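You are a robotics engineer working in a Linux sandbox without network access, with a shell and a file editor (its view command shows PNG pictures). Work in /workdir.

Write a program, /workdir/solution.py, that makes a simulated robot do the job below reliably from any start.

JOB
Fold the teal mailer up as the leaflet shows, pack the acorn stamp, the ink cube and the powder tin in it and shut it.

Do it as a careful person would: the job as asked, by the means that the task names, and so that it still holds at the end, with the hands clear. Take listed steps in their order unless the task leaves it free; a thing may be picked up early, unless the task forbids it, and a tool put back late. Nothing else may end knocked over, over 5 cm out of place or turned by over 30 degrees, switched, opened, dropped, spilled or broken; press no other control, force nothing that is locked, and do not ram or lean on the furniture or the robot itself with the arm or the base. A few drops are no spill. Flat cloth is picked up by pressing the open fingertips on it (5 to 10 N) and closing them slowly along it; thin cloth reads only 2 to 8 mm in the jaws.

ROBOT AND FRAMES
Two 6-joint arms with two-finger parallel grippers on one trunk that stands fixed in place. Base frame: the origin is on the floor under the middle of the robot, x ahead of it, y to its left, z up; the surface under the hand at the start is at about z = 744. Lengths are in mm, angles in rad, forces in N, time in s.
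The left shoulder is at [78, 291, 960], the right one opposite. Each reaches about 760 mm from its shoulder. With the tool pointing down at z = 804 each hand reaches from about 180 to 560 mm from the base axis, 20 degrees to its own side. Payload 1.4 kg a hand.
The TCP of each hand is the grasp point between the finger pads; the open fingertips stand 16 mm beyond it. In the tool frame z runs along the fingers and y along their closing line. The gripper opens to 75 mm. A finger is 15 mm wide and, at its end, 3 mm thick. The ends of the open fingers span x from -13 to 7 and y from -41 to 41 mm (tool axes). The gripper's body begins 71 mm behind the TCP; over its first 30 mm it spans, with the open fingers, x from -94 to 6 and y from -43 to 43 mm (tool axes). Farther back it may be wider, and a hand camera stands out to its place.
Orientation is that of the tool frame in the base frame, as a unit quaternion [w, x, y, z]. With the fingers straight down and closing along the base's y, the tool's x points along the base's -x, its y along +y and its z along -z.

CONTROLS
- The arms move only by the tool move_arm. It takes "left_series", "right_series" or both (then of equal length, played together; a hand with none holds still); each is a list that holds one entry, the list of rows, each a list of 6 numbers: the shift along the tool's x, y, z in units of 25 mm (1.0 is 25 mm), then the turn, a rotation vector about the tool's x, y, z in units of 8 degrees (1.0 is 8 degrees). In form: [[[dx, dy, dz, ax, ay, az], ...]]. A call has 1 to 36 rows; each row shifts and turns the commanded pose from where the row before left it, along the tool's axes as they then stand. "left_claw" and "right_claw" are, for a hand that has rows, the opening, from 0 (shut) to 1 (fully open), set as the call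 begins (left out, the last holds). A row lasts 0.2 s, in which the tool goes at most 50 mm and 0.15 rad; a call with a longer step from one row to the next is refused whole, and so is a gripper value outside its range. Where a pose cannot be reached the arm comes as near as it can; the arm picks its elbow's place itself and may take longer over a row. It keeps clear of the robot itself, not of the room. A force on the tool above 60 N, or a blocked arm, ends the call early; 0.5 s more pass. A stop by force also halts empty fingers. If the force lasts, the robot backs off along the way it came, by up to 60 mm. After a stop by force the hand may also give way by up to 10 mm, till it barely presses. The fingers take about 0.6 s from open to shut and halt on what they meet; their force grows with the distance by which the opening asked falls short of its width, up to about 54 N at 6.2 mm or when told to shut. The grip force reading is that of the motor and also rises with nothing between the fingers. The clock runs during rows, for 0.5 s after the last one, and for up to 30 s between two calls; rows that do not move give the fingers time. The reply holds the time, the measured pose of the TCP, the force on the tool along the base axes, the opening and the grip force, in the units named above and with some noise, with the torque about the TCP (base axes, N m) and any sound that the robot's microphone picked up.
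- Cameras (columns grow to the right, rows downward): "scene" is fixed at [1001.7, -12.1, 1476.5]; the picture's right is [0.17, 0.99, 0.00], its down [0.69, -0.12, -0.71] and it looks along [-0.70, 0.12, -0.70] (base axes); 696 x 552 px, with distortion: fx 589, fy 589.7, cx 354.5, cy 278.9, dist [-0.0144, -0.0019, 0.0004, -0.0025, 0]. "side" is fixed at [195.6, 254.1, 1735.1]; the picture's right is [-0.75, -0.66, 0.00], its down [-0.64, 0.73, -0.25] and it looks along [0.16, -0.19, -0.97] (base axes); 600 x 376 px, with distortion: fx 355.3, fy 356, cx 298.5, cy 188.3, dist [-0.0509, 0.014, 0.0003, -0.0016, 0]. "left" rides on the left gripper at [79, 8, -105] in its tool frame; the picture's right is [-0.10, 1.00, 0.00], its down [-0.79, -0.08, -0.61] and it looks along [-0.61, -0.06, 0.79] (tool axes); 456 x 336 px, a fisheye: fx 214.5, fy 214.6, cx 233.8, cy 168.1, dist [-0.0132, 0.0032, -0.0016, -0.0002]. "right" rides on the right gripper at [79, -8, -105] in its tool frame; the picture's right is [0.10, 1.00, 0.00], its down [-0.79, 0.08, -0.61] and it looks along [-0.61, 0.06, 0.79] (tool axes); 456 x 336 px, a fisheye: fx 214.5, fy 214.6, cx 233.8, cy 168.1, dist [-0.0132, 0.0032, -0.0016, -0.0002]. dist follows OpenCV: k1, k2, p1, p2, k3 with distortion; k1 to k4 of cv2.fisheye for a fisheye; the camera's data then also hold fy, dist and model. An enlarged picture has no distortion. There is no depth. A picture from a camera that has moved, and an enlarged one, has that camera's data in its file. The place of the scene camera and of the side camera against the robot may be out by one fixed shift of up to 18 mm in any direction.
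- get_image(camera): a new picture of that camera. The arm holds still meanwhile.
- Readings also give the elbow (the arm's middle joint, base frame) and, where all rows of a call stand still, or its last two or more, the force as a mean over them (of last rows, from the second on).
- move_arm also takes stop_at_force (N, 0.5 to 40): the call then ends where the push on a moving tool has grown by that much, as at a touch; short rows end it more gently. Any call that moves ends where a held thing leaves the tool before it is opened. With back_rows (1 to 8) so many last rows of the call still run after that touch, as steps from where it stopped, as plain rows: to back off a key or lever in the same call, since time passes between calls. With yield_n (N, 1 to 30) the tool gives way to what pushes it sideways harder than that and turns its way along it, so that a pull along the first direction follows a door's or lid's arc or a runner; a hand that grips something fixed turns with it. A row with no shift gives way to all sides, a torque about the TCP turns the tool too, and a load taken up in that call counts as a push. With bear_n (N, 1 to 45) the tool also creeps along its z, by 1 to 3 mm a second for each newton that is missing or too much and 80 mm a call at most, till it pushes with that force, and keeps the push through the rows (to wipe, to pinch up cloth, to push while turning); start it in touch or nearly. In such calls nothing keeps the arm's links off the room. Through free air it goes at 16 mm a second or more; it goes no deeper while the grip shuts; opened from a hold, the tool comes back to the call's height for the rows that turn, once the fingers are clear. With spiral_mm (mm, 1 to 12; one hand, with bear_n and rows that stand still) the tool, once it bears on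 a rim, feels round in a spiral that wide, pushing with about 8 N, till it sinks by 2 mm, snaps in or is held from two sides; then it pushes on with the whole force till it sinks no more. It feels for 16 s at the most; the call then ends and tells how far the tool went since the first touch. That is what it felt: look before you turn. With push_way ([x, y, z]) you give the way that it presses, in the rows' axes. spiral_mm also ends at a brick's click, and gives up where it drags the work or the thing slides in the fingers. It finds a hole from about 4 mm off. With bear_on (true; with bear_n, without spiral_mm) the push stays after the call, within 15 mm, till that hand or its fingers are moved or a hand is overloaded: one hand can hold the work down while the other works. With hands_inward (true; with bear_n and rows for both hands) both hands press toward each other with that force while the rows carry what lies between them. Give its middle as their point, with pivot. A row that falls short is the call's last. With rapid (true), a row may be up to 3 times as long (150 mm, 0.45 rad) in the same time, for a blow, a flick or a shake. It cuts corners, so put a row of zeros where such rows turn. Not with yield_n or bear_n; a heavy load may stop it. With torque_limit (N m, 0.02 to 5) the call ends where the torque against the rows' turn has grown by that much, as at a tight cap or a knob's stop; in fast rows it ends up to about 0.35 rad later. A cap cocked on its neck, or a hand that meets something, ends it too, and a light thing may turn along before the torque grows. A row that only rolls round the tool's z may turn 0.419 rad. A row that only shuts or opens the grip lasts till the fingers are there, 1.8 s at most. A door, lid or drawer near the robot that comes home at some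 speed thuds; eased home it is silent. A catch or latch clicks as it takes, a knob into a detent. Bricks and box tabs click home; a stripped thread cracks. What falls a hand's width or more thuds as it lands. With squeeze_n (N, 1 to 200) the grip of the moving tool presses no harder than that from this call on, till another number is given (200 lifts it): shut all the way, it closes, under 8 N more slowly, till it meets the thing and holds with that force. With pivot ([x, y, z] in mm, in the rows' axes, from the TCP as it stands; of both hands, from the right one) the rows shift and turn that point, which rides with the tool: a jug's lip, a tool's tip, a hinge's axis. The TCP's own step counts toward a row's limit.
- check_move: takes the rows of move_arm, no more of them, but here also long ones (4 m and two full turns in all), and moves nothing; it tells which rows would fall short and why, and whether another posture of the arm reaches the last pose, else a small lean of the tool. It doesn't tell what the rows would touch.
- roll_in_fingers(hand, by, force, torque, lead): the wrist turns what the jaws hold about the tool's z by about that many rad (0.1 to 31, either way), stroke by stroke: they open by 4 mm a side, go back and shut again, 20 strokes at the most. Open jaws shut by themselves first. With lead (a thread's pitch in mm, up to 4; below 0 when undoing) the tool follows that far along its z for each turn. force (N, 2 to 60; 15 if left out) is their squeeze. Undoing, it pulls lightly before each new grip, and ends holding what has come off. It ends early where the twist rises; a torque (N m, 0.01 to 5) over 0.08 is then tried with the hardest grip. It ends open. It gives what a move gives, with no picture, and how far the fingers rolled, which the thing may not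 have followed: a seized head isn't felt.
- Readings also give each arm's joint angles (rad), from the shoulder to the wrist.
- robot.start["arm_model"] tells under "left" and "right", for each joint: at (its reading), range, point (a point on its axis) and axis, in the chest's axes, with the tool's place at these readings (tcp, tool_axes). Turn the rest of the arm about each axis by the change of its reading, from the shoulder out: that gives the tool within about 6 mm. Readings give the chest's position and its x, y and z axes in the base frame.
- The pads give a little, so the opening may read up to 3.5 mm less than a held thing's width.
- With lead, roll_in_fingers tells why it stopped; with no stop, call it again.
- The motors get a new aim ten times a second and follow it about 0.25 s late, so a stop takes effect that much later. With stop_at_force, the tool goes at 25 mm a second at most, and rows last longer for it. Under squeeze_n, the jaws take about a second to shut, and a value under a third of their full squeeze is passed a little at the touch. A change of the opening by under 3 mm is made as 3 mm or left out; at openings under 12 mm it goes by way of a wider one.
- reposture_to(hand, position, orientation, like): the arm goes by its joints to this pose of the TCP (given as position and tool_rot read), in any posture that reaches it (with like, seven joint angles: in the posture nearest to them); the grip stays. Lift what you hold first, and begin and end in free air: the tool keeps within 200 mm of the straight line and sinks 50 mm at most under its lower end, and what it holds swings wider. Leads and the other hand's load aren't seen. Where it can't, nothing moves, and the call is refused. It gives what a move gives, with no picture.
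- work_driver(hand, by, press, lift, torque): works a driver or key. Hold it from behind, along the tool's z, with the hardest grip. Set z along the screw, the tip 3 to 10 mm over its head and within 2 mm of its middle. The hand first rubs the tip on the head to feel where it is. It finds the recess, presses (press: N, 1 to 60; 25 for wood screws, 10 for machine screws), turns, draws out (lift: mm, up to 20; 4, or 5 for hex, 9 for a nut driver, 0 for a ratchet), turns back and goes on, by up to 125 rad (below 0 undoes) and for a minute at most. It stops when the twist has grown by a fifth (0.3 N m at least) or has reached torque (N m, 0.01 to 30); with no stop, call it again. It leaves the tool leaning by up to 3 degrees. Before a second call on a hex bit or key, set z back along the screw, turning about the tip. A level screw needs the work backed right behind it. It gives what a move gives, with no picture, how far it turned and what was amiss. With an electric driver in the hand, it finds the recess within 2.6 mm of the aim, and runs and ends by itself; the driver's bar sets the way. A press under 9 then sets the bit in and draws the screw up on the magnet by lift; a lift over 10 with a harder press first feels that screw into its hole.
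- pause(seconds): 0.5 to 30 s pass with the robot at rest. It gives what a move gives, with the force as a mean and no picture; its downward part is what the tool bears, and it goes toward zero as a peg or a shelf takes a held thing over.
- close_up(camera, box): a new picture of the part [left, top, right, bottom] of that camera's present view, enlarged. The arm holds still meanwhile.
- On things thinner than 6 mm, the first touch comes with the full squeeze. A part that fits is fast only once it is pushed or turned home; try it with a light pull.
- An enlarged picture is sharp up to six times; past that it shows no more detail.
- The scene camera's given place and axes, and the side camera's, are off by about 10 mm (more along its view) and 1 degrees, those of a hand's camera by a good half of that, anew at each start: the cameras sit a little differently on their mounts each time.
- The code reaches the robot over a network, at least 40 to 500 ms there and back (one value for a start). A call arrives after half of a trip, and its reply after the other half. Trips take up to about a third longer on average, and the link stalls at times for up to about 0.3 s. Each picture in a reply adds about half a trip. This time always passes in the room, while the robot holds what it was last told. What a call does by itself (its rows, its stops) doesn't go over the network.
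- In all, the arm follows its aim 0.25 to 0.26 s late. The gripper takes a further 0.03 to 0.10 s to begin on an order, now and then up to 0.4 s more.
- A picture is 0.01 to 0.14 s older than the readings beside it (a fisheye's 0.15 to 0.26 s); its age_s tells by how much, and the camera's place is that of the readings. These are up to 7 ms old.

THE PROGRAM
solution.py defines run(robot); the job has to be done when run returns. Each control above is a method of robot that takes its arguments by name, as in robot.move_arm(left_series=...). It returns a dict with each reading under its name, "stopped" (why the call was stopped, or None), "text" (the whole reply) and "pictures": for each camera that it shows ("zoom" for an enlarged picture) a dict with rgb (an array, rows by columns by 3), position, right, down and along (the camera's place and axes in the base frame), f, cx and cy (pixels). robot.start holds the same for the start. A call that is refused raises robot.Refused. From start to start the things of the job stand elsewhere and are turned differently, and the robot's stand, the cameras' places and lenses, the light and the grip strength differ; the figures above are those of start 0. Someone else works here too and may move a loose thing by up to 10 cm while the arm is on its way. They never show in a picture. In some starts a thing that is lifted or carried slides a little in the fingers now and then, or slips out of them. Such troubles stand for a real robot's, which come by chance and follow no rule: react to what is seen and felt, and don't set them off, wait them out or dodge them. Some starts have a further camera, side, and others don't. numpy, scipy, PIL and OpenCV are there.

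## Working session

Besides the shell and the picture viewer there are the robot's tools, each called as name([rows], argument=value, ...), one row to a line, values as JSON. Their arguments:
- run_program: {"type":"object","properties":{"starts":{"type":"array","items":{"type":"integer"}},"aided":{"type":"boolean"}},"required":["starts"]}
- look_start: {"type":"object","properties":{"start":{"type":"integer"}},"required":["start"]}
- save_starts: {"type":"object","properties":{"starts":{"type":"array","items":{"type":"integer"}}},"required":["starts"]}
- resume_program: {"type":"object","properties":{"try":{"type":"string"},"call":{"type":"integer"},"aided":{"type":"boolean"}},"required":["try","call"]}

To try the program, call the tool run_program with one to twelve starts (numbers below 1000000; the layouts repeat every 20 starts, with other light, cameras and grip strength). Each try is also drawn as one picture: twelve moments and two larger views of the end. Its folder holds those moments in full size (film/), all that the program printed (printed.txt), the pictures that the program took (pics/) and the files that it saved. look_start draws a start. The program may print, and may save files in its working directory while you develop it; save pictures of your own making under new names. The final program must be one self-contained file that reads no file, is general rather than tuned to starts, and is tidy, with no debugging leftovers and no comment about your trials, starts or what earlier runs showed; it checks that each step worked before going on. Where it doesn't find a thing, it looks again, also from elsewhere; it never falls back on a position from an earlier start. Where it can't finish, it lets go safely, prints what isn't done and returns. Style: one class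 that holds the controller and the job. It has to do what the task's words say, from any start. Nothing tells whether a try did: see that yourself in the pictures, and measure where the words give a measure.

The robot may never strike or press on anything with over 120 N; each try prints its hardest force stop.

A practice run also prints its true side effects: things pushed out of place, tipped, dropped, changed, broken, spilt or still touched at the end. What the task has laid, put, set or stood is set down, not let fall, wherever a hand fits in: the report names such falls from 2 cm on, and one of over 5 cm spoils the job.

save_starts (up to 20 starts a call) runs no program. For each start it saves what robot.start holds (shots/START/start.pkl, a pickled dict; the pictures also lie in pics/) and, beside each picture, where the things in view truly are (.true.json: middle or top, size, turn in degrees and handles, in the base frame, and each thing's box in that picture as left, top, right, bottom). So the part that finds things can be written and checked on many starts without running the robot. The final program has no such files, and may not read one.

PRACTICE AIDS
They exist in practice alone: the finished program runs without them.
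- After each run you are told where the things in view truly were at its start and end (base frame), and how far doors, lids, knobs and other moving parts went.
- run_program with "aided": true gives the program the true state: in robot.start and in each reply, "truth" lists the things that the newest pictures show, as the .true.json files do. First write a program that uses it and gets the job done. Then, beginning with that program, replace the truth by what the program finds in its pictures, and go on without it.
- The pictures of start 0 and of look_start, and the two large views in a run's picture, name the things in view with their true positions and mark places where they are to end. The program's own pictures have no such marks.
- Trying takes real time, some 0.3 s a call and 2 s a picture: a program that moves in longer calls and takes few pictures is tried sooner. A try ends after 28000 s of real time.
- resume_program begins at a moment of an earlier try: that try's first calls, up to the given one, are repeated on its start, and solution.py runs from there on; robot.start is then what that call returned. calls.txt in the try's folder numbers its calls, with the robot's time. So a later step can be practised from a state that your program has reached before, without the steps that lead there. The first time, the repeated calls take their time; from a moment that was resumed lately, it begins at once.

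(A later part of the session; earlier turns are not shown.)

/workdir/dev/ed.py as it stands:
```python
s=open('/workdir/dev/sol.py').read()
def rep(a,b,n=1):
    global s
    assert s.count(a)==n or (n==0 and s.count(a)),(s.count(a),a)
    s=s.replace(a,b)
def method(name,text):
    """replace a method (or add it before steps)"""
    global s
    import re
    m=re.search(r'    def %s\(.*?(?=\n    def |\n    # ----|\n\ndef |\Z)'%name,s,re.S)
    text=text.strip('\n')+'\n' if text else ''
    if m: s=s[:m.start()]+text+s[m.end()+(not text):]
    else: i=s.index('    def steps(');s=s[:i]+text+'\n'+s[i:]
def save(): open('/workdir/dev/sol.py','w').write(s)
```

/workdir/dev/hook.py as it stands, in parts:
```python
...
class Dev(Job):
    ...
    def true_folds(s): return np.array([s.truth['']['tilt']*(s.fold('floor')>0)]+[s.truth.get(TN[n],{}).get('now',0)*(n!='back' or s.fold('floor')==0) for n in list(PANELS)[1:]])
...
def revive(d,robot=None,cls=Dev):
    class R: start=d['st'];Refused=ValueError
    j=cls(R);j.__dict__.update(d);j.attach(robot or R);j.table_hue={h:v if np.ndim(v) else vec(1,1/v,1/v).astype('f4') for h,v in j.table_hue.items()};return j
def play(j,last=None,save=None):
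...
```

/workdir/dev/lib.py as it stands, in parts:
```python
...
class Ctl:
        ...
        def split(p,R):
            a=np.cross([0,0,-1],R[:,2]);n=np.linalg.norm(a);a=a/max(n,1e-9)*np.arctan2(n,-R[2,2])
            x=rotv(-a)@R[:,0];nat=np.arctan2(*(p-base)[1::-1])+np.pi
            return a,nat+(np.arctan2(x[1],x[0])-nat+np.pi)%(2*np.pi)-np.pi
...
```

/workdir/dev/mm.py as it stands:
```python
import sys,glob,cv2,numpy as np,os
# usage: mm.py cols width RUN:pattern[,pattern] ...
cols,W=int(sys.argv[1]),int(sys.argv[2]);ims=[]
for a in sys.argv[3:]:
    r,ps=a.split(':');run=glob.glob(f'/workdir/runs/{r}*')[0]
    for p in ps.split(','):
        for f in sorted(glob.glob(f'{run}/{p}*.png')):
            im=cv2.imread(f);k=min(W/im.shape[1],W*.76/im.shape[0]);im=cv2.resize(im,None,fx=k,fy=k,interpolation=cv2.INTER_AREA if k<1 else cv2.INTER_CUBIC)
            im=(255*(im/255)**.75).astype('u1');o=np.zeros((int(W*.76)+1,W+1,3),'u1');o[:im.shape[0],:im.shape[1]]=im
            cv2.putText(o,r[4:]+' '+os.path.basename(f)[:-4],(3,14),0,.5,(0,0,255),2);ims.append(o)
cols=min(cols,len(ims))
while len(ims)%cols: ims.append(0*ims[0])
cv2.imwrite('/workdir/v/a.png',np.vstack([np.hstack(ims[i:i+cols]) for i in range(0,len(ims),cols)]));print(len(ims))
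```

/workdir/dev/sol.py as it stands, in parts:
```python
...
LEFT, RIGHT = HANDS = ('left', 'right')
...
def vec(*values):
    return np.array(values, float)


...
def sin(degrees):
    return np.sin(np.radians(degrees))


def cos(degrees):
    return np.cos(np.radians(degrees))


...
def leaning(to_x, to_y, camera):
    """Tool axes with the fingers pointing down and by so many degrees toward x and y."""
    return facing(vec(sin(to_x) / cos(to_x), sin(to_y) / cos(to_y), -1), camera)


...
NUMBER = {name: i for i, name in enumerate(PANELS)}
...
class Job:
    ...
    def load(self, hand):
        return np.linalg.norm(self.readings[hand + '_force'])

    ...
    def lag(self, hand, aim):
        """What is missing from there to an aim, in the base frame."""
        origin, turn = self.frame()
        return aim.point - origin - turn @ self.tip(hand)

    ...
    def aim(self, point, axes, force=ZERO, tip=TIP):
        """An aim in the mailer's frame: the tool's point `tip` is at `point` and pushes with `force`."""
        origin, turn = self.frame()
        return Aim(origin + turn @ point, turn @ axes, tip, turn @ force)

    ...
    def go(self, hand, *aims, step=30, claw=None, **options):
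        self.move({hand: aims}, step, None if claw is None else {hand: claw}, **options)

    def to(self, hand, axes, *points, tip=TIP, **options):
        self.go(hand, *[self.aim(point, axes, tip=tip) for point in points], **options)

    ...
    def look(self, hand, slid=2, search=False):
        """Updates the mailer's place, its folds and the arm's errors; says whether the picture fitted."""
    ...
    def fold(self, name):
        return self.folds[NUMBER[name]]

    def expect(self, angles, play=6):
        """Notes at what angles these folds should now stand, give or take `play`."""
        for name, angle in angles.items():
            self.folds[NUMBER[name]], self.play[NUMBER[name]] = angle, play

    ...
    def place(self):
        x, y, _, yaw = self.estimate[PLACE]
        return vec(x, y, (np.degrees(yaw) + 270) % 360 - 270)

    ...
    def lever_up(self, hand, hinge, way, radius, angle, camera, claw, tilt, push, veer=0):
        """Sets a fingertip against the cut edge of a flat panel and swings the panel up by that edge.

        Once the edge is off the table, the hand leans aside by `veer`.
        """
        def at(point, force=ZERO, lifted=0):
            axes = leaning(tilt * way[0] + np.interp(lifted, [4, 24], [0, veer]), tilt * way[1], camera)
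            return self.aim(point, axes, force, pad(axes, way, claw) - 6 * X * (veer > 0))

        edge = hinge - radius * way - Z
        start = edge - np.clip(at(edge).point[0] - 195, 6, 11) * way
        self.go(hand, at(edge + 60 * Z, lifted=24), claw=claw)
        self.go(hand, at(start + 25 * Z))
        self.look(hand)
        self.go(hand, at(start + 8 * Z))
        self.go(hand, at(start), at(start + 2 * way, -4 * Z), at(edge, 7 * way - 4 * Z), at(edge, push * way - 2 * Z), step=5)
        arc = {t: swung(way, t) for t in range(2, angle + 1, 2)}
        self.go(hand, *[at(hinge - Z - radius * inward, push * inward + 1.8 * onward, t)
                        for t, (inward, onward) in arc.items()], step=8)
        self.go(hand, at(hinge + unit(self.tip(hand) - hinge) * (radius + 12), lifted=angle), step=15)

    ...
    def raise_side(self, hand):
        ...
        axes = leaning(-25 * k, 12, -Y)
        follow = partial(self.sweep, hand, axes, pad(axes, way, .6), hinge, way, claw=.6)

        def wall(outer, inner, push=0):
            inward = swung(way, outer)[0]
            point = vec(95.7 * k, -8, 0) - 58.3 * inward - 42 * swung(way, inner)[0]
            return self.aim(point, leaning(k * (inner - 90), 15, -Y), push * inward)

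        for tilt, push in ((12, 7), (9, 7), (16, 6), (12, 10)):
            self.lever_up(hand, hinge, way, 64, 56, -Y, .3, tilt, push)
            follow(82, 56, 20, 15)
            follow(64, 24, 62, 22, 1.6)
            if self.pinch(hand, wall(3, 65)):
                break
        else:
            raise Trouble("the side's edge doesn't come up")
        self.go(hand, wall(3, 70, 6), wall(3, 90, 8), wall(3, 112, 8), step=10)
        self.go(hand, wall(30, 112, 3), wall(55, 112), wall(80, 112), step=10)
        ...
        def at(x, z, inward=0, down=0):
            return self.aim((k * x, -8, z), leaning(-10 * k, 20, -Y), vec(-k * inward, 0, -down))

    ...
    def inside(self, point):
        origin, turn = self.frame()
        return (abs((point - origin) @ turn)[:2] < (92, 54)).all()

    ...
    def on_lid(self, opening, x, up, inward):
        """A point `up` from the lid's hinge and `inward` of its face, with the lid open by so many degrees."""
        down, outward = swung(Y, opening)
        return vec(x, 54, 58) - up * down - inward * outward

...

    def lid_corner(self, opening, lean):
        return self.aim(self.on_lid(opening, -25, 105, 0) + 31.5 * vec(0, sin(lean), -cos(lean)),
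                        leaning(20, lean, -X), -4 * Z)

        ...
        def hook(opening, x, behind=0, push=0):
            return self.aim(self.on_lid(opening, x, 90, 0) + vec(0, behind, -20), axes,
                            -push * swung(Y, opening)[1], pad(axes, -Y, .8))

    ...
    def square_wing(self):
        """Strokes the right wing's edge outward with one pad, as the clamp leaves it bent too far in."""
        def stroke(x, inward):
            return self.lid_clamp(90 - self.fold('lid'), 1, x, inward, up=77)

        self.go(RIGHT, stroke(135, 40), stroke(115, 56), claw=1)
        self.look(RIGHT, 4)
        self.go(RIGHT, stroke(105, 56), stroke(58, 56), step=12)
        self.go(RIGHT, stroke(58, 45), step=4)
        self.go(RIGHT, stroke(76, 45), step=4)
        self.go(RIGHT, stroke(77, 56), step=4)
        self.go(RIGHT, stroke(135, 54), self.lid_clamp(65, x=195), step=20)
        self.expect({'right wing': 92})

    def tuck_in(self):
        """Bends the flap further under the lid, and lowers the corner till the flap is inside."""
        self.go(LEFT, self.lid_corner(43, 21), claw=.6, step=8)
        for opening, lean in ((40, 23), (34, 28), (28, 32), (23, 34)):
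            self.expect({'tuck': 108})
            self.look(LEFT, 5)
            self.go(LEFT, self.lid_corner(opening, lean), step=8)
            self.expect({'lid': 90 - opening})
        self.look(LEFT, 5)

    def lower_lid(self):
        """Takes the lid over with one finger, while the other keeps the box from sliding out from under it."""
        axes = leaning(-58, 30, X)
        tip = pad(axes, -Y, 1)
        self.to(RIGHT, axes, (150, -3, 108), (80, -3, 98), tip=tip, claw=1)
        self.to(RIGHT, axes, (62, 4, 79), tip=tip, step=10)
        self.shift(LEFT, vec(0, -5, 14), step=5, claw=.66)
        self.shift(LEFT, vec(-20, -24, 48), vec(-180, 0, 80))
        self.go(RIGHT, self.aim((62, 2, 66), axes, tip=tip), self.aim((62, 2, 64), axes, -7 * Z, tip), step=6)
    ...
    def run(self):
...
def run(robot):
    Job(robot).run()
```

```bash
cd /workdir; for s in 141 144; do echo == $s; awk '/^ 1462/{p=1} p' runs/086_start$s/out.txt | cut -c1-150 | head -46 | grep -v '^ 151[2-8]'; done
```

```text
== 141
 1462#419 L -74 8 120 e 13 -9 4 F -2 3 0 g0 | llw=117 X=375
 1465#420 L -73 -5 108 e 14 -9 4 F -2 3 -1 g0 R 56 35 96 e -1 -7 -9 F 2 1 15 g6 | l=13 X=378 Y=134 yaw=-90
 1465#421 L -74 -15 93 e 13 -10 1 F -2 3 0 g0 R 56 26 93 e -1 -5 -7 F -1 0 9 g6 | l=26
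 1465#422 L -74 -22 79 e 13 -11 -1 F -1 1 -1 g0 R 55 18 88 e -2 -5 -6 F -1 1 8 g6 | l=38
 1467#423 L -142 5 93 e -1 1 -1 F 1 -2 1 g0 | llw=87
 1468#424 L -139 -4 198 e 1 1 -2 F 0 0 -1 g0 | 
 1479#425 R 55 14 85 e -2 -5 -6 F 0 -1 8 g6 | l=46
 1482 look62 L 0.92  d -3 0 0 -4 tip 1 -6 0
 1483#427 L -26 -30 171 e -1 2 -1 F -1 -5 -1 g75 | 
 1484#428 L -26 -61 124 e -1 -3 -1 F 0 3 5 g75 | l=49 tf=44 X=380
 1487#429 L -26 -52 101 e -1 -5 -2 F 0 2 4 g75 | tf=86
 1489 look63 L 0.70  d 0 1 0 0 tip 1 0 0
 1501#431 L -25 -20 96 e 0 -5 -3 F 0 1 4 g60 | tf=96 X=385 yaw=-92
 1501#432 L -25 -17 96 e 0 -4 -3 F 0 1 3 g50 | tf=107
 1502#433 R 55 18 88 e -2 -1 -3 F 1 1 0 g6 | l=47 yaw=-96
 1503#434 R 55 17 86 e -2 -2 -5 F 1 -2 0 g23 | l=51 tf=98 rlw=149 X=391 Y=136 yaw=-93 Ay=-2 Iy=-4 Py=2
 1504#435 R 134 20 88 e -1 1 -2 F -1 0 -3 g23 | tf=93 rlw=103 X=395 Iy=-6 Px=-42 Py=0
 1523#443 L -25 -18 96 e 0 -6 -5 F 0 -1 2 g45 | l=58 tf=84
 1526 look65 L 0.22/0.49/0.26 BAD d 0 0 0 0 tip 0 0 0 l=47(58) t=108(84) rw=92(103)
 1527#445 L -25 -20 92 e 0 -6 -4 F 1 3 2 g45 | l=60 tf=82
 1526 look66 L 0.31/0.62  d 21 3 0 0 tip 4 -21 0 l=46(60) t=107(82) rw=92(103)
 1527#447 L -25 -26 84 e 0 -7 -5 F 1 0 2 g45 | l=66 tf=78 X=418
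 1526 look67 L 0.25/0.51 BAD d 0 0 0 0 tip 0 0 0 l=56(66) t=108(78) rw=92(103)
 1527#449 L -25 -29 75 e 0 -7 -6 F 1 1 2 g45 | l=72 tf=74
 1526 look68 L 0.32/0.36/0.27 BAD d 0 0 0 0 tip 0 0 0 l=62(72) t=108(74) rw=92(103)
 1527#451 L -25 -31 67 e 0 -6 -6 F 0 -1 3 g45 | l=77 llw=89 tf=69
 1529 look69 L 0.49/0.50/0.27 BAD d 0 0 0 0 tip 0 0 0 l=67(77) t=108(69) rw=92(103)
 1535#453 R 79 -5 98 e -1 -2 0 F 3 -3 1 g75 | X=420 Py=-2
 1536#454 R 61 2 77 e -1 -2 -2 F 1 -2 2 g75 | 
 1537#455 L -23 -30 85 e 2 0 -1 F 0 0 -2 g50 | l=75 tf=65 Y=138 yaw=-95
 1538#456 L -204 -30 167 e 1 0 0 F 1 -2 -1 g50 | tf=63 X=422
 1539#457 R 57 7 71 e -5 5 7 F 1 -1 7 g75 | l=79 tf=55 X=428 Y=143 Ax=51 Iy=-10
 1540#458 R 138 -5 128 e -2 0 -2 F -1 2 -1 g75 | l=50 X=415 Y=125 yaw=-100 Ay=-8 Py=-4
 1557#459 R 1 -42 108 e 1 -2 -2 F 6 -5 -1 g0 | X=446 Y=192 yaw=-116 Iy=-13 Px=-47
 1558#460 R 12 -54 40 e 12 -12 -21 F 4 -2 1 g0 | tf=58 X=458 Y=198 Ix=12 Py=-7
 1560#462 R 0 -45 58 e 0 -3 -3 F -4 4 1 g0 | l=48 Y=200
 1560#463 R -2 -44 144 e -2 -2 -2 F 5 -4 -2 g0 | 
 1563#464 R 219 -20 107 e -1 0 -3 F 1 -2 0 g0 | 
 1563 look70 R 0.15/0.32/0.82  d 56 64 0 -26 tip 69 75 0 rw=95(103)
== 144
 1462#492 L -78 9 121 e 9 -9 5 F -3 0 0 g0 | llw=113 X=337 Y=171 yaw=-80 Ix=2
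 1465#493 L -77 -6 108 e 10 -10 3 F -2 2 0 g0 R 56 29 99 e -1 -12 -6 F 1 2 15 g6 | l=13 X=339
 1465#494 L -76 -17 94 e 11 -12 1 F -2 0 2 g0 R 56 20 95 e -1 -12 -5 F 2 0 11 g6 | l=26 Y=173 yaw=-82
 1465#495 L -76 -22 78 e 11 -11 -1 F -1 0 2 g0 R 55 13 91 e -2 -11 -4 F 1 0 10 g6 | l=38 llw=115
 1467#496 L -142 4 95 e -1 0 1 F 2 -2 1 g0 | llw=87
 1468#497 L -140 -5 200 e 0 0 0 F 0 -1 -2 g0 | 
 1479#498 R 56 10 88 e -1 -9 -3 F 2 -3 10 g6 | l=43
 1482 look69 L 0.91  d -6 -1 0 -1 tip -1 4 0
 1483#500 L -26 -32 173 e -1 0 0 F 0 -3 1 g75 | 
 1484#501 L -27 -57 124 e -2 1 -1 F 0 3 6 g75 | l=47 tf=54
 1487#502 L -28 -52 102 e -3 -4 -1 F 1 1 4 g75 | tf=89
 1489 look70 L 0.80  d 0 2 0 1 tip 1 0 0
 1501#504 L -27 -18 98 e -2 -4 -2 F 1 0 3 g60 | tf=100 X=344
 1501#505 L -27 -16 98 e -2 -4 -2 F -1 0 3 g52 | tf=109
 1502#506 R 57 17 89 e 0 -2 -2 F 3 -2 0 g6 | yaw=-84 Ax=-44
 1503#507 R 58 17 89 e 1 -2 -2 F 1 -3 -2 g23 | rlw=155 tf=107 Ax=-46
 1504#508 R 134 20 92 e -1 1 1 F -1 1 3 g22 GIVE 3 5 | rlw=103 tf=104 X=347
 1523#516 L -28 -20 96 e -3 -8 -4 F 1 -1 3 g44 | l=54 X=352 Y=175
 1526 look72 L 0.69  d 6 1 0 -1 tip 0 -6 0 rw=92(88)
 1527#518 L -28 -23 92 e -3 -9 -5 F -1 -2 4 g43 | l=59 tf=96 X=359 yaw=-84 Ay=-5 Iy=-2 Py=-2
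 1526 look73 L 0.70  d 7 1 0 -1 tip 1 -8 0 rw=92(88)
 1527#520 L -28 -28 83 e -3 -10 -6 F -2 -1 2 g43 | l=66 tf=86 X=369 Y=177 yaw=-86 Ay=-7 Iy=-4 Px=50
 1526 look74 L 0.62  d 7 1 0 -2 tip 1 -8 0 t=108(84) rw=92(88)
 1527#522 L -28 -32 74 e -3 -10 -6 F 0 -1 4 g46 | l=71 tf=82 X=375 Py=-5
 1526 look75 L 0.69  d 10 0 0 -1 tip 0 -11 0 t=108(82) rw=92(88)
 1527#524 L -29 -35 66 e -4 -10 -7 F 0 1 2 g44 | l=78 tf=78 llw=89 X=384 yaw=-88
 1529 look76 L 0.67  d 10 1 0 -1 tip 1 -10 0 t=108(78) rw=92(88)
 1535#526 R 79 -2 100 e -1 1 2 F 2 -2 2 g75 | tf=74 X=386 Iy=-6
 1536#527 R 63 1 76 e 1 -3 -3 F 3 -1 1 g75 | tf=72 X=393 Y=186 yaw=-86 Ix=4 Px=53 Py=-9
 1537#528 L -25 -40 87 e -1 1 0 F 1 2 -1 g50 | l=74 X=396 Y=188 Ay=-9 Iy=-9
 1538#529 L -206 -41 168 e -2 -1 1 F 1 -1 -2 g50 | 
 1539#530 R 62 2 64 e 0 0 0 F 5 -4 10 g75 | fw=91 l=85 tf=60 X=400 Y=193 Py=-11
 1540#531 R 139 -4 131 e -1 1 1 F -2 2 -1 g75 | l=52 Px=55
 1557#532 R 0 -40 110 e 0 0 0 F 6 -5 0 g0 | l=54 X=403 Y=198 yaw=-88 Ax=-44 Ix=7
 1558#533 R 23 -57 40 e 23 -15 -21 F -1 0 1 g0 | l=62 tf=66 X=414 yaw=-85 Iy=-12 Py=-13
 1560#535 R 1 -43 61 e 1 -1 0 F 1 0 0 g0 | l=51 X=424 Y=204 Ay=-11
 1560#536 R -1 -41 147 e -1 1 1 F -7 4 1 g0 | tf=60
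 1563#537 R 220 -18 110 e 0 2 0 F 2 -3 0 g0 | 
 1563 look77 R 0.20/0.90  d 40 28 0 3 tip 25 -52 0 rw=95(89)
```

```bash
cd /workdir && sed -n '/== 8/,/TROUBLE/p' runs/086_start150/out.txt | cut -c1-130 | head -52
```

```text
== 8 raise the left side, from call 231
 1103#232 L -229 -4 91 e 1 2 1 F 0 2 0 g0 | 
 887#233 L -217 -6 62 e 1 0 3 F 0 2 -1 g22 | 
 888#234 L -228 -5 27 e 1 1 3 F 0 0 1 g22 | 
 889 look41 L 0.88  d 0 1 0 0 tip 1 0 0
 890#236 L -229 -6 11 e 0 0 4 F 0 0 1 g22 | 
 891#237 L -215 -3 0 e 3 3 1 F -5 -1 0 g23 | 
 893#238 L -174 -1 55 e 15 5 3 F 0 0 -2 g22 | 
 895#239 L -179 2 73 e 2 2 2 F 0 -2 0 g22 | 
 1115#240 L -224 -6 16 e 1 0 3 F 1 -2 1 g45 | 
 1116#241 L -170 -5 41 e 6 1 5 F 0 -2 0 g45 | 
 869#242 L -171 -6 44 e 1 2 3 F 0 2 -1 g0 | 
 887#243 L -217 -5 61 e 1 1 2 F -1 -3 2 g22 | 
 888#244 L -226 -5 27 e 3 1 3 F 0 0 2 g22 | 
 889 look42 L 0.84  d 0 0 0 0 tip 0 0 0
 890#246 L -226 -5 10 e 3 1 3 F -1 0 2 g22 | 
 891#247 L -215 -3 1 e 3 3 2 F -7 1 0 g23 | 
 893#248 L -174 -1 54 e 16 5 2 F 0 0 -1 g22 | 
 895#249 L -179 1 73 e 1 0 2 F -1 0 -1 g22 | 
 1115#250 L -223 -6 16 e 2 0 3 F 1 -2 2 g45 | 
 1116#251 L -169 -4 40 e 7 2 4 F -1 0 -2 g45 | 
 869#252 L -169 -8 43 e 2 0 2 F -1 0 0 g0 | 
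 887#253 L -215 -5 62 e 3 1 3 F 1 -2 1 g22 | 
 888#254 L -227 -4 28 e 2 2 4 F 1 1 1 g22 | 
 889 look43 L 0.89  d 0 0 0 0 tip 0 0 0 rbe=89(86)
 890#256 L -228 -6 10 e 1 0 3 F 1 -2 2 g22 | 
 891#257 L -215 -2 1 e 3 4 2 F -6 1 -1 g23 | 
 893#258 L -176 -1 56 e 14 5 4 F 0 1 0 g22 | 
 895#259 L -181 1 73 e 1 1 3 F 0 -2 -1 g22 | 
 1115#260 L -224 -5 16 e 1 1 3 F 0 -1 2 g45 | 
 1116#261 L -170 -5 41 e 6 1 5 F 0 1 -2 g45 | 
 869#262 L -170 -7 45 e 1 1 4 F 0 1 0 g0 | 
 887#263 L -216 -5 63 e 2 1 4 F 0 -2 1 g22 | 
 888#264 L -228 -4 28 e 1 2 4 F 1 0 2 g22 | 
 889 look44 L 0.87  d 0 0 0 0 tip 0 0 0 rbe=89(86)
 890#266 L -228 -4 11 e 1 2 4 F 1 0 1 g22 | 
 891#267 L -213 -3 2 e 5 3 3 F -9 1 0 g23 | 
 893#268 L -170 0 55 e 19 6 3 F -1 1 -3 g22 | 
 895#269 L -174 2 75 e 1 0 2 F -1 1 -1 g22 | 
 1115#270 L -224 -5 16 e 1 1 3 F 0 -2 2 g45 | 
 1116#271 L -170 -5 39 e 6 1 3 F 0 -1 -1 g45 | 
 869#272 L -171 -8 43 e 0 0 2 F 1 -1 0 g0 | 
TROUBLE 272 the side's edge doesn't come up
```

```bash
cd /workdir
cat dev/t_tuck.py; python dev/mm.py 3 520 086_start141:s064*,s065* 086_start144:s072*,s074* 086_start147:s071* 086_start150:s041*
```

```text
"""replica: tuck_in + lower_lid under various frictions / crease strengths. usage: t_tuck.py [v] [first]"""
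import sys,os,pickle,io,contextlib,itertools
os.environ['OMP_NUM_THREADS']='1'
import numpy as np,sim,hook,sol
from multiprocessing import Pool
def make(tk,mu):
    sim.TK=tk;sim.MU=str(mu);r=sim.Sim(374,121,-84);r.shot=lambda *a,**k:0;return r
def pre(tk,mu):
    f=f'/tmp/tuck_{tk}_{mu}.pkl'
    if not os.path.exists(f):
        r=make(tk,mu);k,d=pickle.load(open('/tmp/0_sim_keep/k_374,121,-84_17.pkl','rb'));r.load(k);r.start=r.rep();j=hook.revive(d,r)
        with contextlib.redirect_stdout(io.StringIO()): j.raise_lid();j.fold_right_wing();j.fold_left_wing()
        pickle.dump((r.dump(),j.state()),open(f,'wb'))
    return pickle.load(open(f,'rb'))
def one(c):
    tk,mu,muf,dy,dz=c
    try: k,d=pre(1,.45)
    except sol.Trouble as e: return f'{c} pre {e}'
    r=make(tk,mu);r.load(k);r.start=r.rep();j=hook.revive(d,r)
    for g,n in enumerate(r.gn):
        if n.startswith('Lpad') or n.startswith('Lfin'): r.m.geom_friction[g,0]=muf
    tp=j.true_place
    j.true_place=lambda:tp()+np.r_[j.frame()[1]@(0,dy,dz),0]
    o=io.StringIO();p0=tp();res=''
    look=j.look;log=[]
    def lk(*a,**k):
        log.append('%d/%d'%(j.truth['lid']['now'],j.truth['tuck flap']['now'])+'(%d)'%((tp()-p0)[:3]@j.frame()[1][:,1]));return look(*a,**k)
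    j.look=lk
    with contextlib.redirect_stdout(o):
        try:
            if 'first' in sys.argv: j.bend_flap()
            else:
                j.bend_flap()
                for g,n in enumerate(r.gn):
                    if n.startswith('Lpad'): r.m.geom_friction[g,0]=float(os.environ.get('PAD',.8))
                j.tuck_in();j.lower_lid()
        except sol.Trouble as e: res=str(e)
    lk('left')
    return f'{c} '+' '.join(log)+' '+res+('\n'+o.getvalue() if 'v' in sys.argv else '')
if __name__=='__main__':
    C=eval(os.environ.get('C','[(tk,mu,muf,0,0) for muf in (.2,1) for tk in (.7,1,1.35) for mu in (.2,.45)]'))
    with Pool(2) as p:
        for l in p.imap(one,C): print(l,flush=True)
6
```

View /workdir/v/a.png

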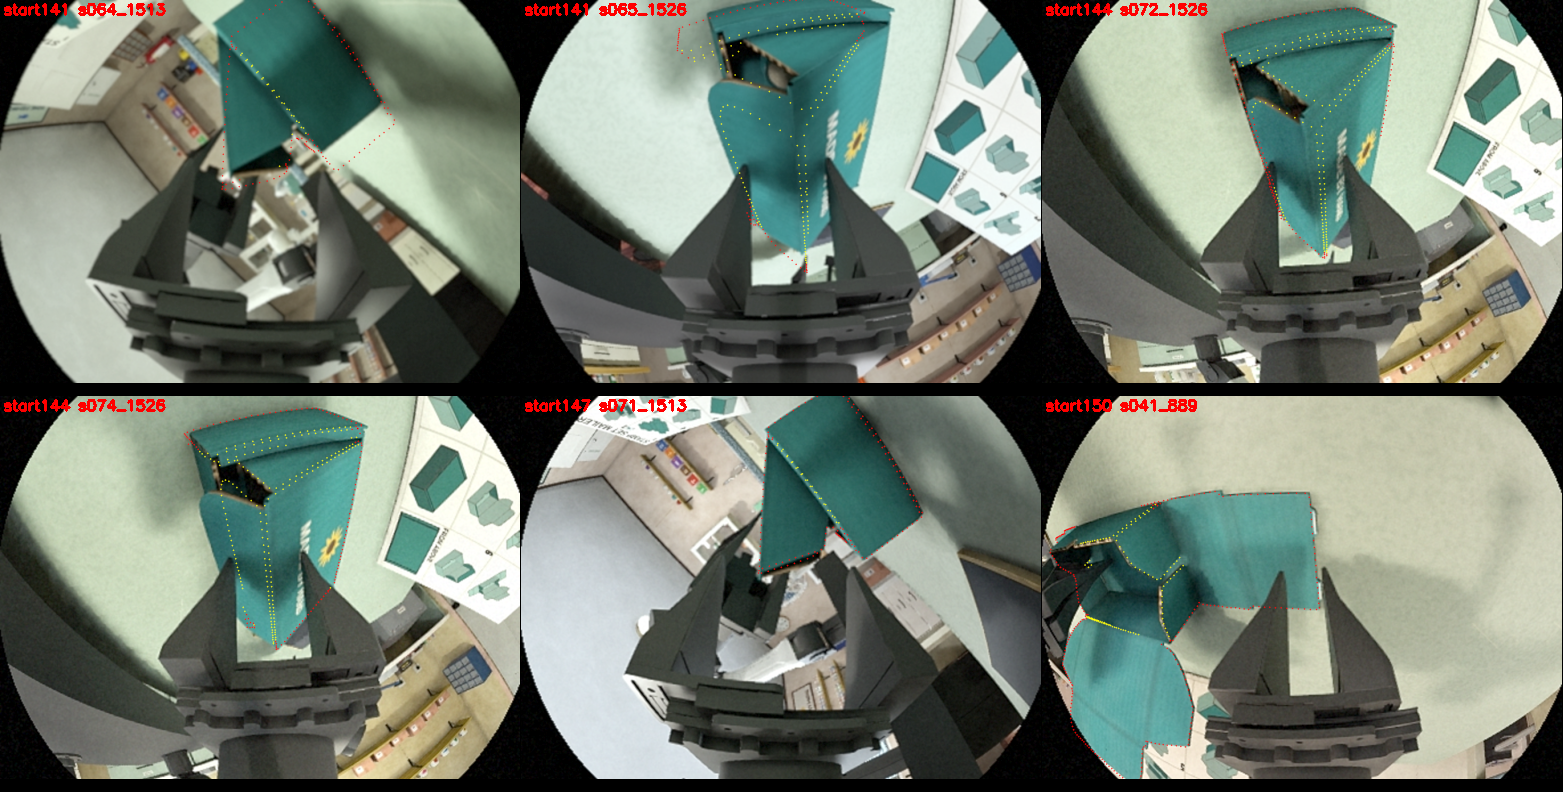

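```bash
cd /workdir && cat > dev/t_needle.py <<'E'
import re,glob,sys
for f in sorted(sum((glob.glob(f'/workdir/runs/{a}*/out.txt') for a in sys.argv[1:]),[])):
    L=open(f).read().split('\n');o=[]
    for i,l in enumerate(L):
        m=re.match(r' (\d+)#\d+ ([LR]) (\S+) (\S+) (\S+) e (\S+) (\S+) (\S+) F (\S+) (\S+) (\S+) g',l)
        if m and i>3 and 'look' in L[i-2] and int(m[5])<5 and int(m[1])-int(L[i-2].split()[0])==2 and 870<int(m[1])<915:
            e=L[i-1].split()[8];ok=bool(re.search(r'(wt|tilt)=[1-9]\d',L[i+1]))
            o.append(f'{m[2]}{"f" if int(m[4])<-80 else ""}[e{e} z{m[5]} F{m[11]}]'+('' if ok else 'X'))
    print(f.split('/')[-2][-3:],*o[:7])
E
python dev/t_needle.py 082 086
```

```text
121 Lf[e2 z1 F4] L[e2 z1 F4] R[e3 z2 F2]
124 Lf[e0 z-1 F0]X Lf[e2 z-1 F2] L[e-2 z-1 F11] R[e2 z-1 F0]
127 Lf[e4 z-1 F0] L[e-1 z1 F6] R[e2 z-1 F0]
128 Lf[e0 z-1 F-1] L[e0 z-2 F3] R[e0 z-1 F-1]
129 Lf[e0 z2 F13]X Lf[e-2 z-1 F2] L[e-2 z0 F12] R[e2 z0 F1]
130 Lf[e-1 z0 F5] L[e1 z0 F-1]X L[e1 z-1 F7] R[e0 z-1 F0]
134 Lf[e1 z0 F5] L[e1 z0 F3] R[e0 z0 F2]
135 Lf[e0 z-2 F0] L[e1 z-1 F1] R[e0 z0 F1] R[e1 z0 F0]
136 Lf[e0 z0 F-1] L[e2 z0 F0] R[e3 z1 F2]
140 Lf[e1 z0 F-1] Lf[e0 z0 F11] Lf[e1 z-1 F-1] Lf[e0 z-1 F1] Lf[e1 z-1 F-1] Lf[e0 z-1 F5] Lf[e-1 z-1 F3]
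141 Lf[e0 z-1 F2]X Lf[e1 z-1 F2] L[e0 z0 F4]X L[e1 z-1 F2] R[e-1 z0 F4]
144 Lf[e1 z0 F2] L[e2 z2 F7]X L[e3 z2 F6] R[e2 z0 F2]
147 Lf[e1 z-1 F0] L[e2 z0 F-2] R[e0 z-1 F0]
148 Lf[e1 z0 F1] L[e1 z1 F5] R[e0 z0 F2]
149 Lf[e0 z-1 F2] L[e0 z-2 F3] R[e2 z1 F2]
150 Lf[e1 z-1 F1]X Lf[e1 z-1 F4] L[e4 z0 F0]X L[e3 z1 F0]X L[e3 z1 F-1]X L[e4 z2 F0]X L[e5 z4 F-1]X
155 Lf[e-1 z2 F-2] L[e1 z0 F1]X L[e4 z-2 F1] R[e3 z0 F2]
156 Lf[e2 z-1 F1]X Lf[e2 z0 F0] L[e0 z-1 F4]X L[e1 z-1 F3] R[e1 z0 F2]
```

```bash
cd /workdir/dev && sed -i 's/j.tuck_in();j.lower_lid()/j.hand_over();j.square_wing();j.tuck_in();j.lower_lid()/' t_tuck.py && for p in .6 .35; do echo PAD $p; PAD=$p C='[(tk,mu,.6,dy,0) for tk in (1,1.35) for mu in (.15,) for dy in (0,-4)]' timeout 250 python t_tuck.py; done
```

```text
PAD .6
(1, 0.15, 0.6, 0, 0) 45/0(0) 47/87(0) 48/99(11) 60/67(38) 62/65(65) 67/65(90) 71/64(115) 76/60(139) 34/52(149) 
(1, 0.15, 0.6, -4, 0) 45/0(0) 47/85(0) 50/95(7) 60/64(31) 63/64(54) 67/64(75) 71/63(96) 76/60(115) 38/51(124) 
(1.35, 0.15, 0.6, 0, 0) 44/0(0) 48/84(0) 51/90(15) 60/63(44) 62/63(71) 66/63(94) 71/61(115) 75/60(134) 33/50(132) 
(1.35, 0.15, 0.6, -4, 0) 44/0(0) 47/83(0) 54/80(15) 61/61(41) 62/61(65) 67/61(87) 71/60(105) 75/58(121) 32/49(120) 
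PAD .35
(1, 0.15, 0.6, 0, 0) 45/0(0) 47/87(0) 57/69(27) 61/61(58) 62/61(87) 67/61(112) 72/60(132) 75/59(149) 45/46(136) 
(1, 0.15, 0.6, -4, 0) 45/0(0) 47/85(0) 58/67(24) 61/60(51) 63/60(76) 67/60(97) 72/59(115) 76/57(129) 33/50(129) 
(1.35, 0.15, 0.6, 0, 0) 44/0(0) 48/84(0) 57/64(30) 61/60(63) 62/60(93) 67/60(119) 71/60(142) 74/58(164) 33/50(161) 
(1.35, 0.15, 0.6, -4, 0) 44/0(0) 47/83(0) 58/61(26) 61/58(58) 63/58(85) 67/58(109) 71/58(130) 75/57(149) 30/49(146) 
```

```bash
cd /workdir/dev && cat > /tmp/e.py <<'E'
import sys;sys.path.insert(0,'/workdir/dev')
from ed import *
method('lid_corner','''    def lid_corner(self, opening, lean, push=0):
        return self.aim(self.on_lid(opening, -25, 105, 0) + 31.5 * vec(0, sin(lean), -cos(lean)),
                        leaning(20, lean, -X), vec(0, push, -4))
''')
method('tuck_in','''    def tuck_in(self):
        """Backs the box with the right hand, bends the flap under the lid, and lowers it till it is inside."""
        axes = leaning(-40, -25, X)
        self.to(RIGHT, axes, (160, 100, 90), claw=0)
        self.watch_corner(LEFT)
        self.to(RIGHT, axes, (100, 100, 50), (-15, 85, 35))
        self.go(RIGHT, self.aim((-15, 58, 30), axes, -2 * Y), step=8)
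        for opening, lean in ((43, 21), (41, 23), (34, 28), (28, 32), (23, 34)):
            self.watch_corner(LEFT)
            self.go(LEFT, self.lid_corner(opening, lean, 2.5), claw=.6, step=8)
            self.expect({'lid': 92 - opening, 'tuck': 110})
        self.watch_corner(LEFT)
        self.to(RIGHT, axes, (-15, 75, 35), (100, 85, 90), (150, 30, 115))

    def watch_corner(self, hand):
        self.play[[NUMBER['lid'], NUMBER['tuck']]] = 6, 12
        return self.look(hand, 8)
''')
rep("        self.look(RIGHT, 4)\n","        self.watch_corner(RIGHT)\n")
rep('''        self.go(hand, at(start + 8 * Z))
''','''        self.go(hand, at(start + 8 * Z))
        hinge, edge, start = np.array([hinge, edge, start]) + min(0, self.lag(hand, self.aims[hand])[2] + 1) * Z
''')
rep('''        for tilt, push in ((12, 7), (9, 7), (16, 6), (12, 10)):
            self.lever_up(hand, hinge, way, 64, 56, -Y, .3, tilt, push)''','''        for tilt, push, lower in ((11, 7, 0), (9, 7, 0), (15, 6, 1), (9, 10, 2)):
            self.lever_up(hand, hinge - lower * Z, way, 64, 56, -Y, .3, tilt, push)''')
save()
E
python /tmp/e.py; for p in 1 .6 .35; do echo PAD $p; PAD=$p C='[(tk,mu,.6,dy,0) for tk in (1,1.35) for mu in (.15,) for dy in (3,-4)]' timeout 180 python t_tuck.py; done
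```

```text
PAD 1
(1, 0.15, 0.6, 3, 0) 45/0(0) 47/88(1) 47/102(11) 49/98(15) 49/97(14) 51/105(19) 53/105(23) 60/104(27) 65/103(31) 71/100(34) 90/89(44) 
(1, 0.15, 0.6, -4, 0) 45/0(0) 47/85(0) 48/99(5) 50/95(7) 51/93(5) 52/100(6) 55/100(7) 61/100(9) 66/99(11) 70/97(13) 90/88(18) 
(1.35, 0.15, 0.6, 3, 0) 44/0(0) 48/85(1) 49/96(15) 51/90(19) 52/88(18) 54/95(26) 56/95(33) 61/93(40) 61/93(56) 78/93(50) 43/44(50) 
(1.35, 0.15, 0.6, -4, 0) 44/0(0) 47/83(0) 50/94(8) 52/87(11) 53/85(9) 55/92(12) 57/91(16) 62/91(20) 62/91(34) 59/102(47) 34/44(34) 
PAD .6
(1, 0.15, 0.6, 3, 0) 45/0(0) 47/88(1) 47/100(14) 50/94(18) 52/91(16) 56/93(22) 58/93(27) 64/96(30) 70/97(31) 75/96(32) 90/89(45) 
(1, 0.15, 0.6, -4, 0) 45/0(0) 47/85(0) 50/95(7) 53/85(12) 57/78(9) 59/83(13) 61/85(15) 66/85(16) 71/84(16) 76/82(17) 43/50(23) 
(1.35, 0.15, 0.6, 3, 0) 44/0(0) 48/85(1) 49/93(17) 56/77(26) 57/74(24) 60/77(34) 62/79(40) 69/79(42) 75/77(43) 81/73(43) 44/51(56) 
(1.35, 0.15, 0.6, -4, 0) 44/0(0) 47/83(0) 54/80(15) 59/62(26) 60/62(20) 61/70(30) 62/72(27) 69/72(17) 74/72(5) 78/72(-3) 45/47(1) 
PAD .35
(1, 0.15, 0.6, 3, 0) 45/0(0) 47/88(1) 57/71(31) 59/63(36) 59/64(30) 60/78(45) 61/88(29) 67/89(7) 74/86(-8) 80/82(-12) 46/47(3) 
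(1, 0.15, 0.6, -4, 0) 45/0(0) 47/85(0) 58/67(24) 59/61(28) 60/63(20) 60/75(29) 61/82(19) 67/83(2) 72/82(-11) 79/77(-19) 47/42(-10) 
(1.35, 0.15, 0.6, 3, 0) 44/0(0) 48/85(1) 57/67(32) 59/62(35) 59/62(32) 60/73(48) 62/79(40) 69/80(24) 74/80(9) 81/75(2) 45/49(16) 
(1.35, 0.15, 0.6, -4, 0) 44/0(0) 47/83(0) 58/61(26) 59/59(27) 60/59(22) 61/71(32) 62/75(30) 69/75(21) 74/75(13) 78/74(6) 43/42(9) 
```

```bash
cd /workdir/dev && cat > t_corner.py <<'E'
import sys,glob,pickle,re,os
os.environ['OMP_NUM_THREADS']='1'
import hook,sol
from sol import *
from multiprocessing import Pool
def one(run):
    o=[]
    for f in sorted(glob.glob(run+'/look*.pkl'))[-14:]:
        pre,raw,(name,_,a,k),truth=pickle.load(open(f,'rb'));j=hook.revive(pickle.loads(pre));j.truth=truth
        tf=j.true_folds()
        if not(35<j.fold('lid')<74 and j.fold('tuck')>100): continue
        class R: get_image=staticmethod(lambda **k:dict(pictures={name:raw}))
        j.robot=R;j.shares=[];j.look=lambda *a,**k:Job.look(j,*a,**k);p=j.place();ok=j.watch_corner(name)
        o.append(f"{name[0].upper()}{'' if ok else '!'}{max(j.shares):.1f} {j.fold('lid')-tf[NUMBER['lid']]:+.0f} {j.fold('tuck'):.0f}/{tf[NUMBER['tuck']]:.0f}")
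    return run[-3:]+' '+' | '.join(o)
if __name__=='__main__':
    with Pool(2) as p:
        for l in p.imap(one,sorted(sum((glob.glob(f'/workdir/runs/{a}*') for a in sys.argv[1:]),[]))): print(l,flush=True)
E
timeout 500 python t_corner.py 086 082_start12
```

```text
121 L0.7 +4 104/116 | L0.7 +4 104/116 | L0.6 +3 114/115 | L0.6 +1 105/115 | L0.6 +2 116/112
124 L0.8 +2 110/112 | L0.6 +3 102/111 | L0.6 +2 105/109 | L0.6 +3 105/106 | L0.7 +2 103/104
127 L0.8 +1 111/115 | L0.8 +2 106/114 | L0.8 +2 110/114 | L0.7 +3 109/111 | L0.7 +3 108/108
128 L0.6 +3 107/115 | L0.7 -0 106/115 | L0.7 -3 110/114 | L0.7 +3 108/113 | L0.7 +3 104/110
129 L0.7 +3 114/116 | L0.7 +3 113/116 | L!0.5 -0 108/115 | L0.7 +3 105/114 | L0.6 +3 106/111
141 R0.6 +2 89/92 | L0.7 -3 83/84 | L0.8 -2 82/82 | L!0.5 -10 108/78 | L0.8 +0 72/74 | L0.7 -0 71/69
144 R0.6 +3 101/104 | L0.7 +2 101/102 | L0.8 +2 95/94 | L0.6 +3 88/84 | L0.7 +2 107/82 | L0.7 +1 108/78
147 R0.6 +3 111/109 | L0.7 -6 109/116 | L0.7 -6 110/116 | L0.6 -6 107/116 | L0.7 -0 109/116 | L0.6 +1 107/116
148 R0.6 +3 105/106 | L0.7 +2 107/109 | L0.7 -4 102/108 | L0.6 -0 105/106 | L0.8 +2 105/104 | L0.7 +2 100/104
149 R0.6 +2 103/105 | L0.8 -0 105/109 | L0.7 -5 105/108 | L0.7 -12 101/107 | L0.7 +2 105/104 | L0.8 +1 102/105
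150 
155 R0.8 +3 115/109 | L0.8 -6 104/112 | L0.5 +2 102/113 | L!0.5 +0 108/113 | L0.5 -0 107/111 | L!0.5 -2 108/108
156 R0.5 +2 110/106 | L0.7 +2 102/112 | L0.7 -6 103/111 | L0.6 +2 108/108 | L0.7 +2 107/107 | L0.7 -0 102/105
```

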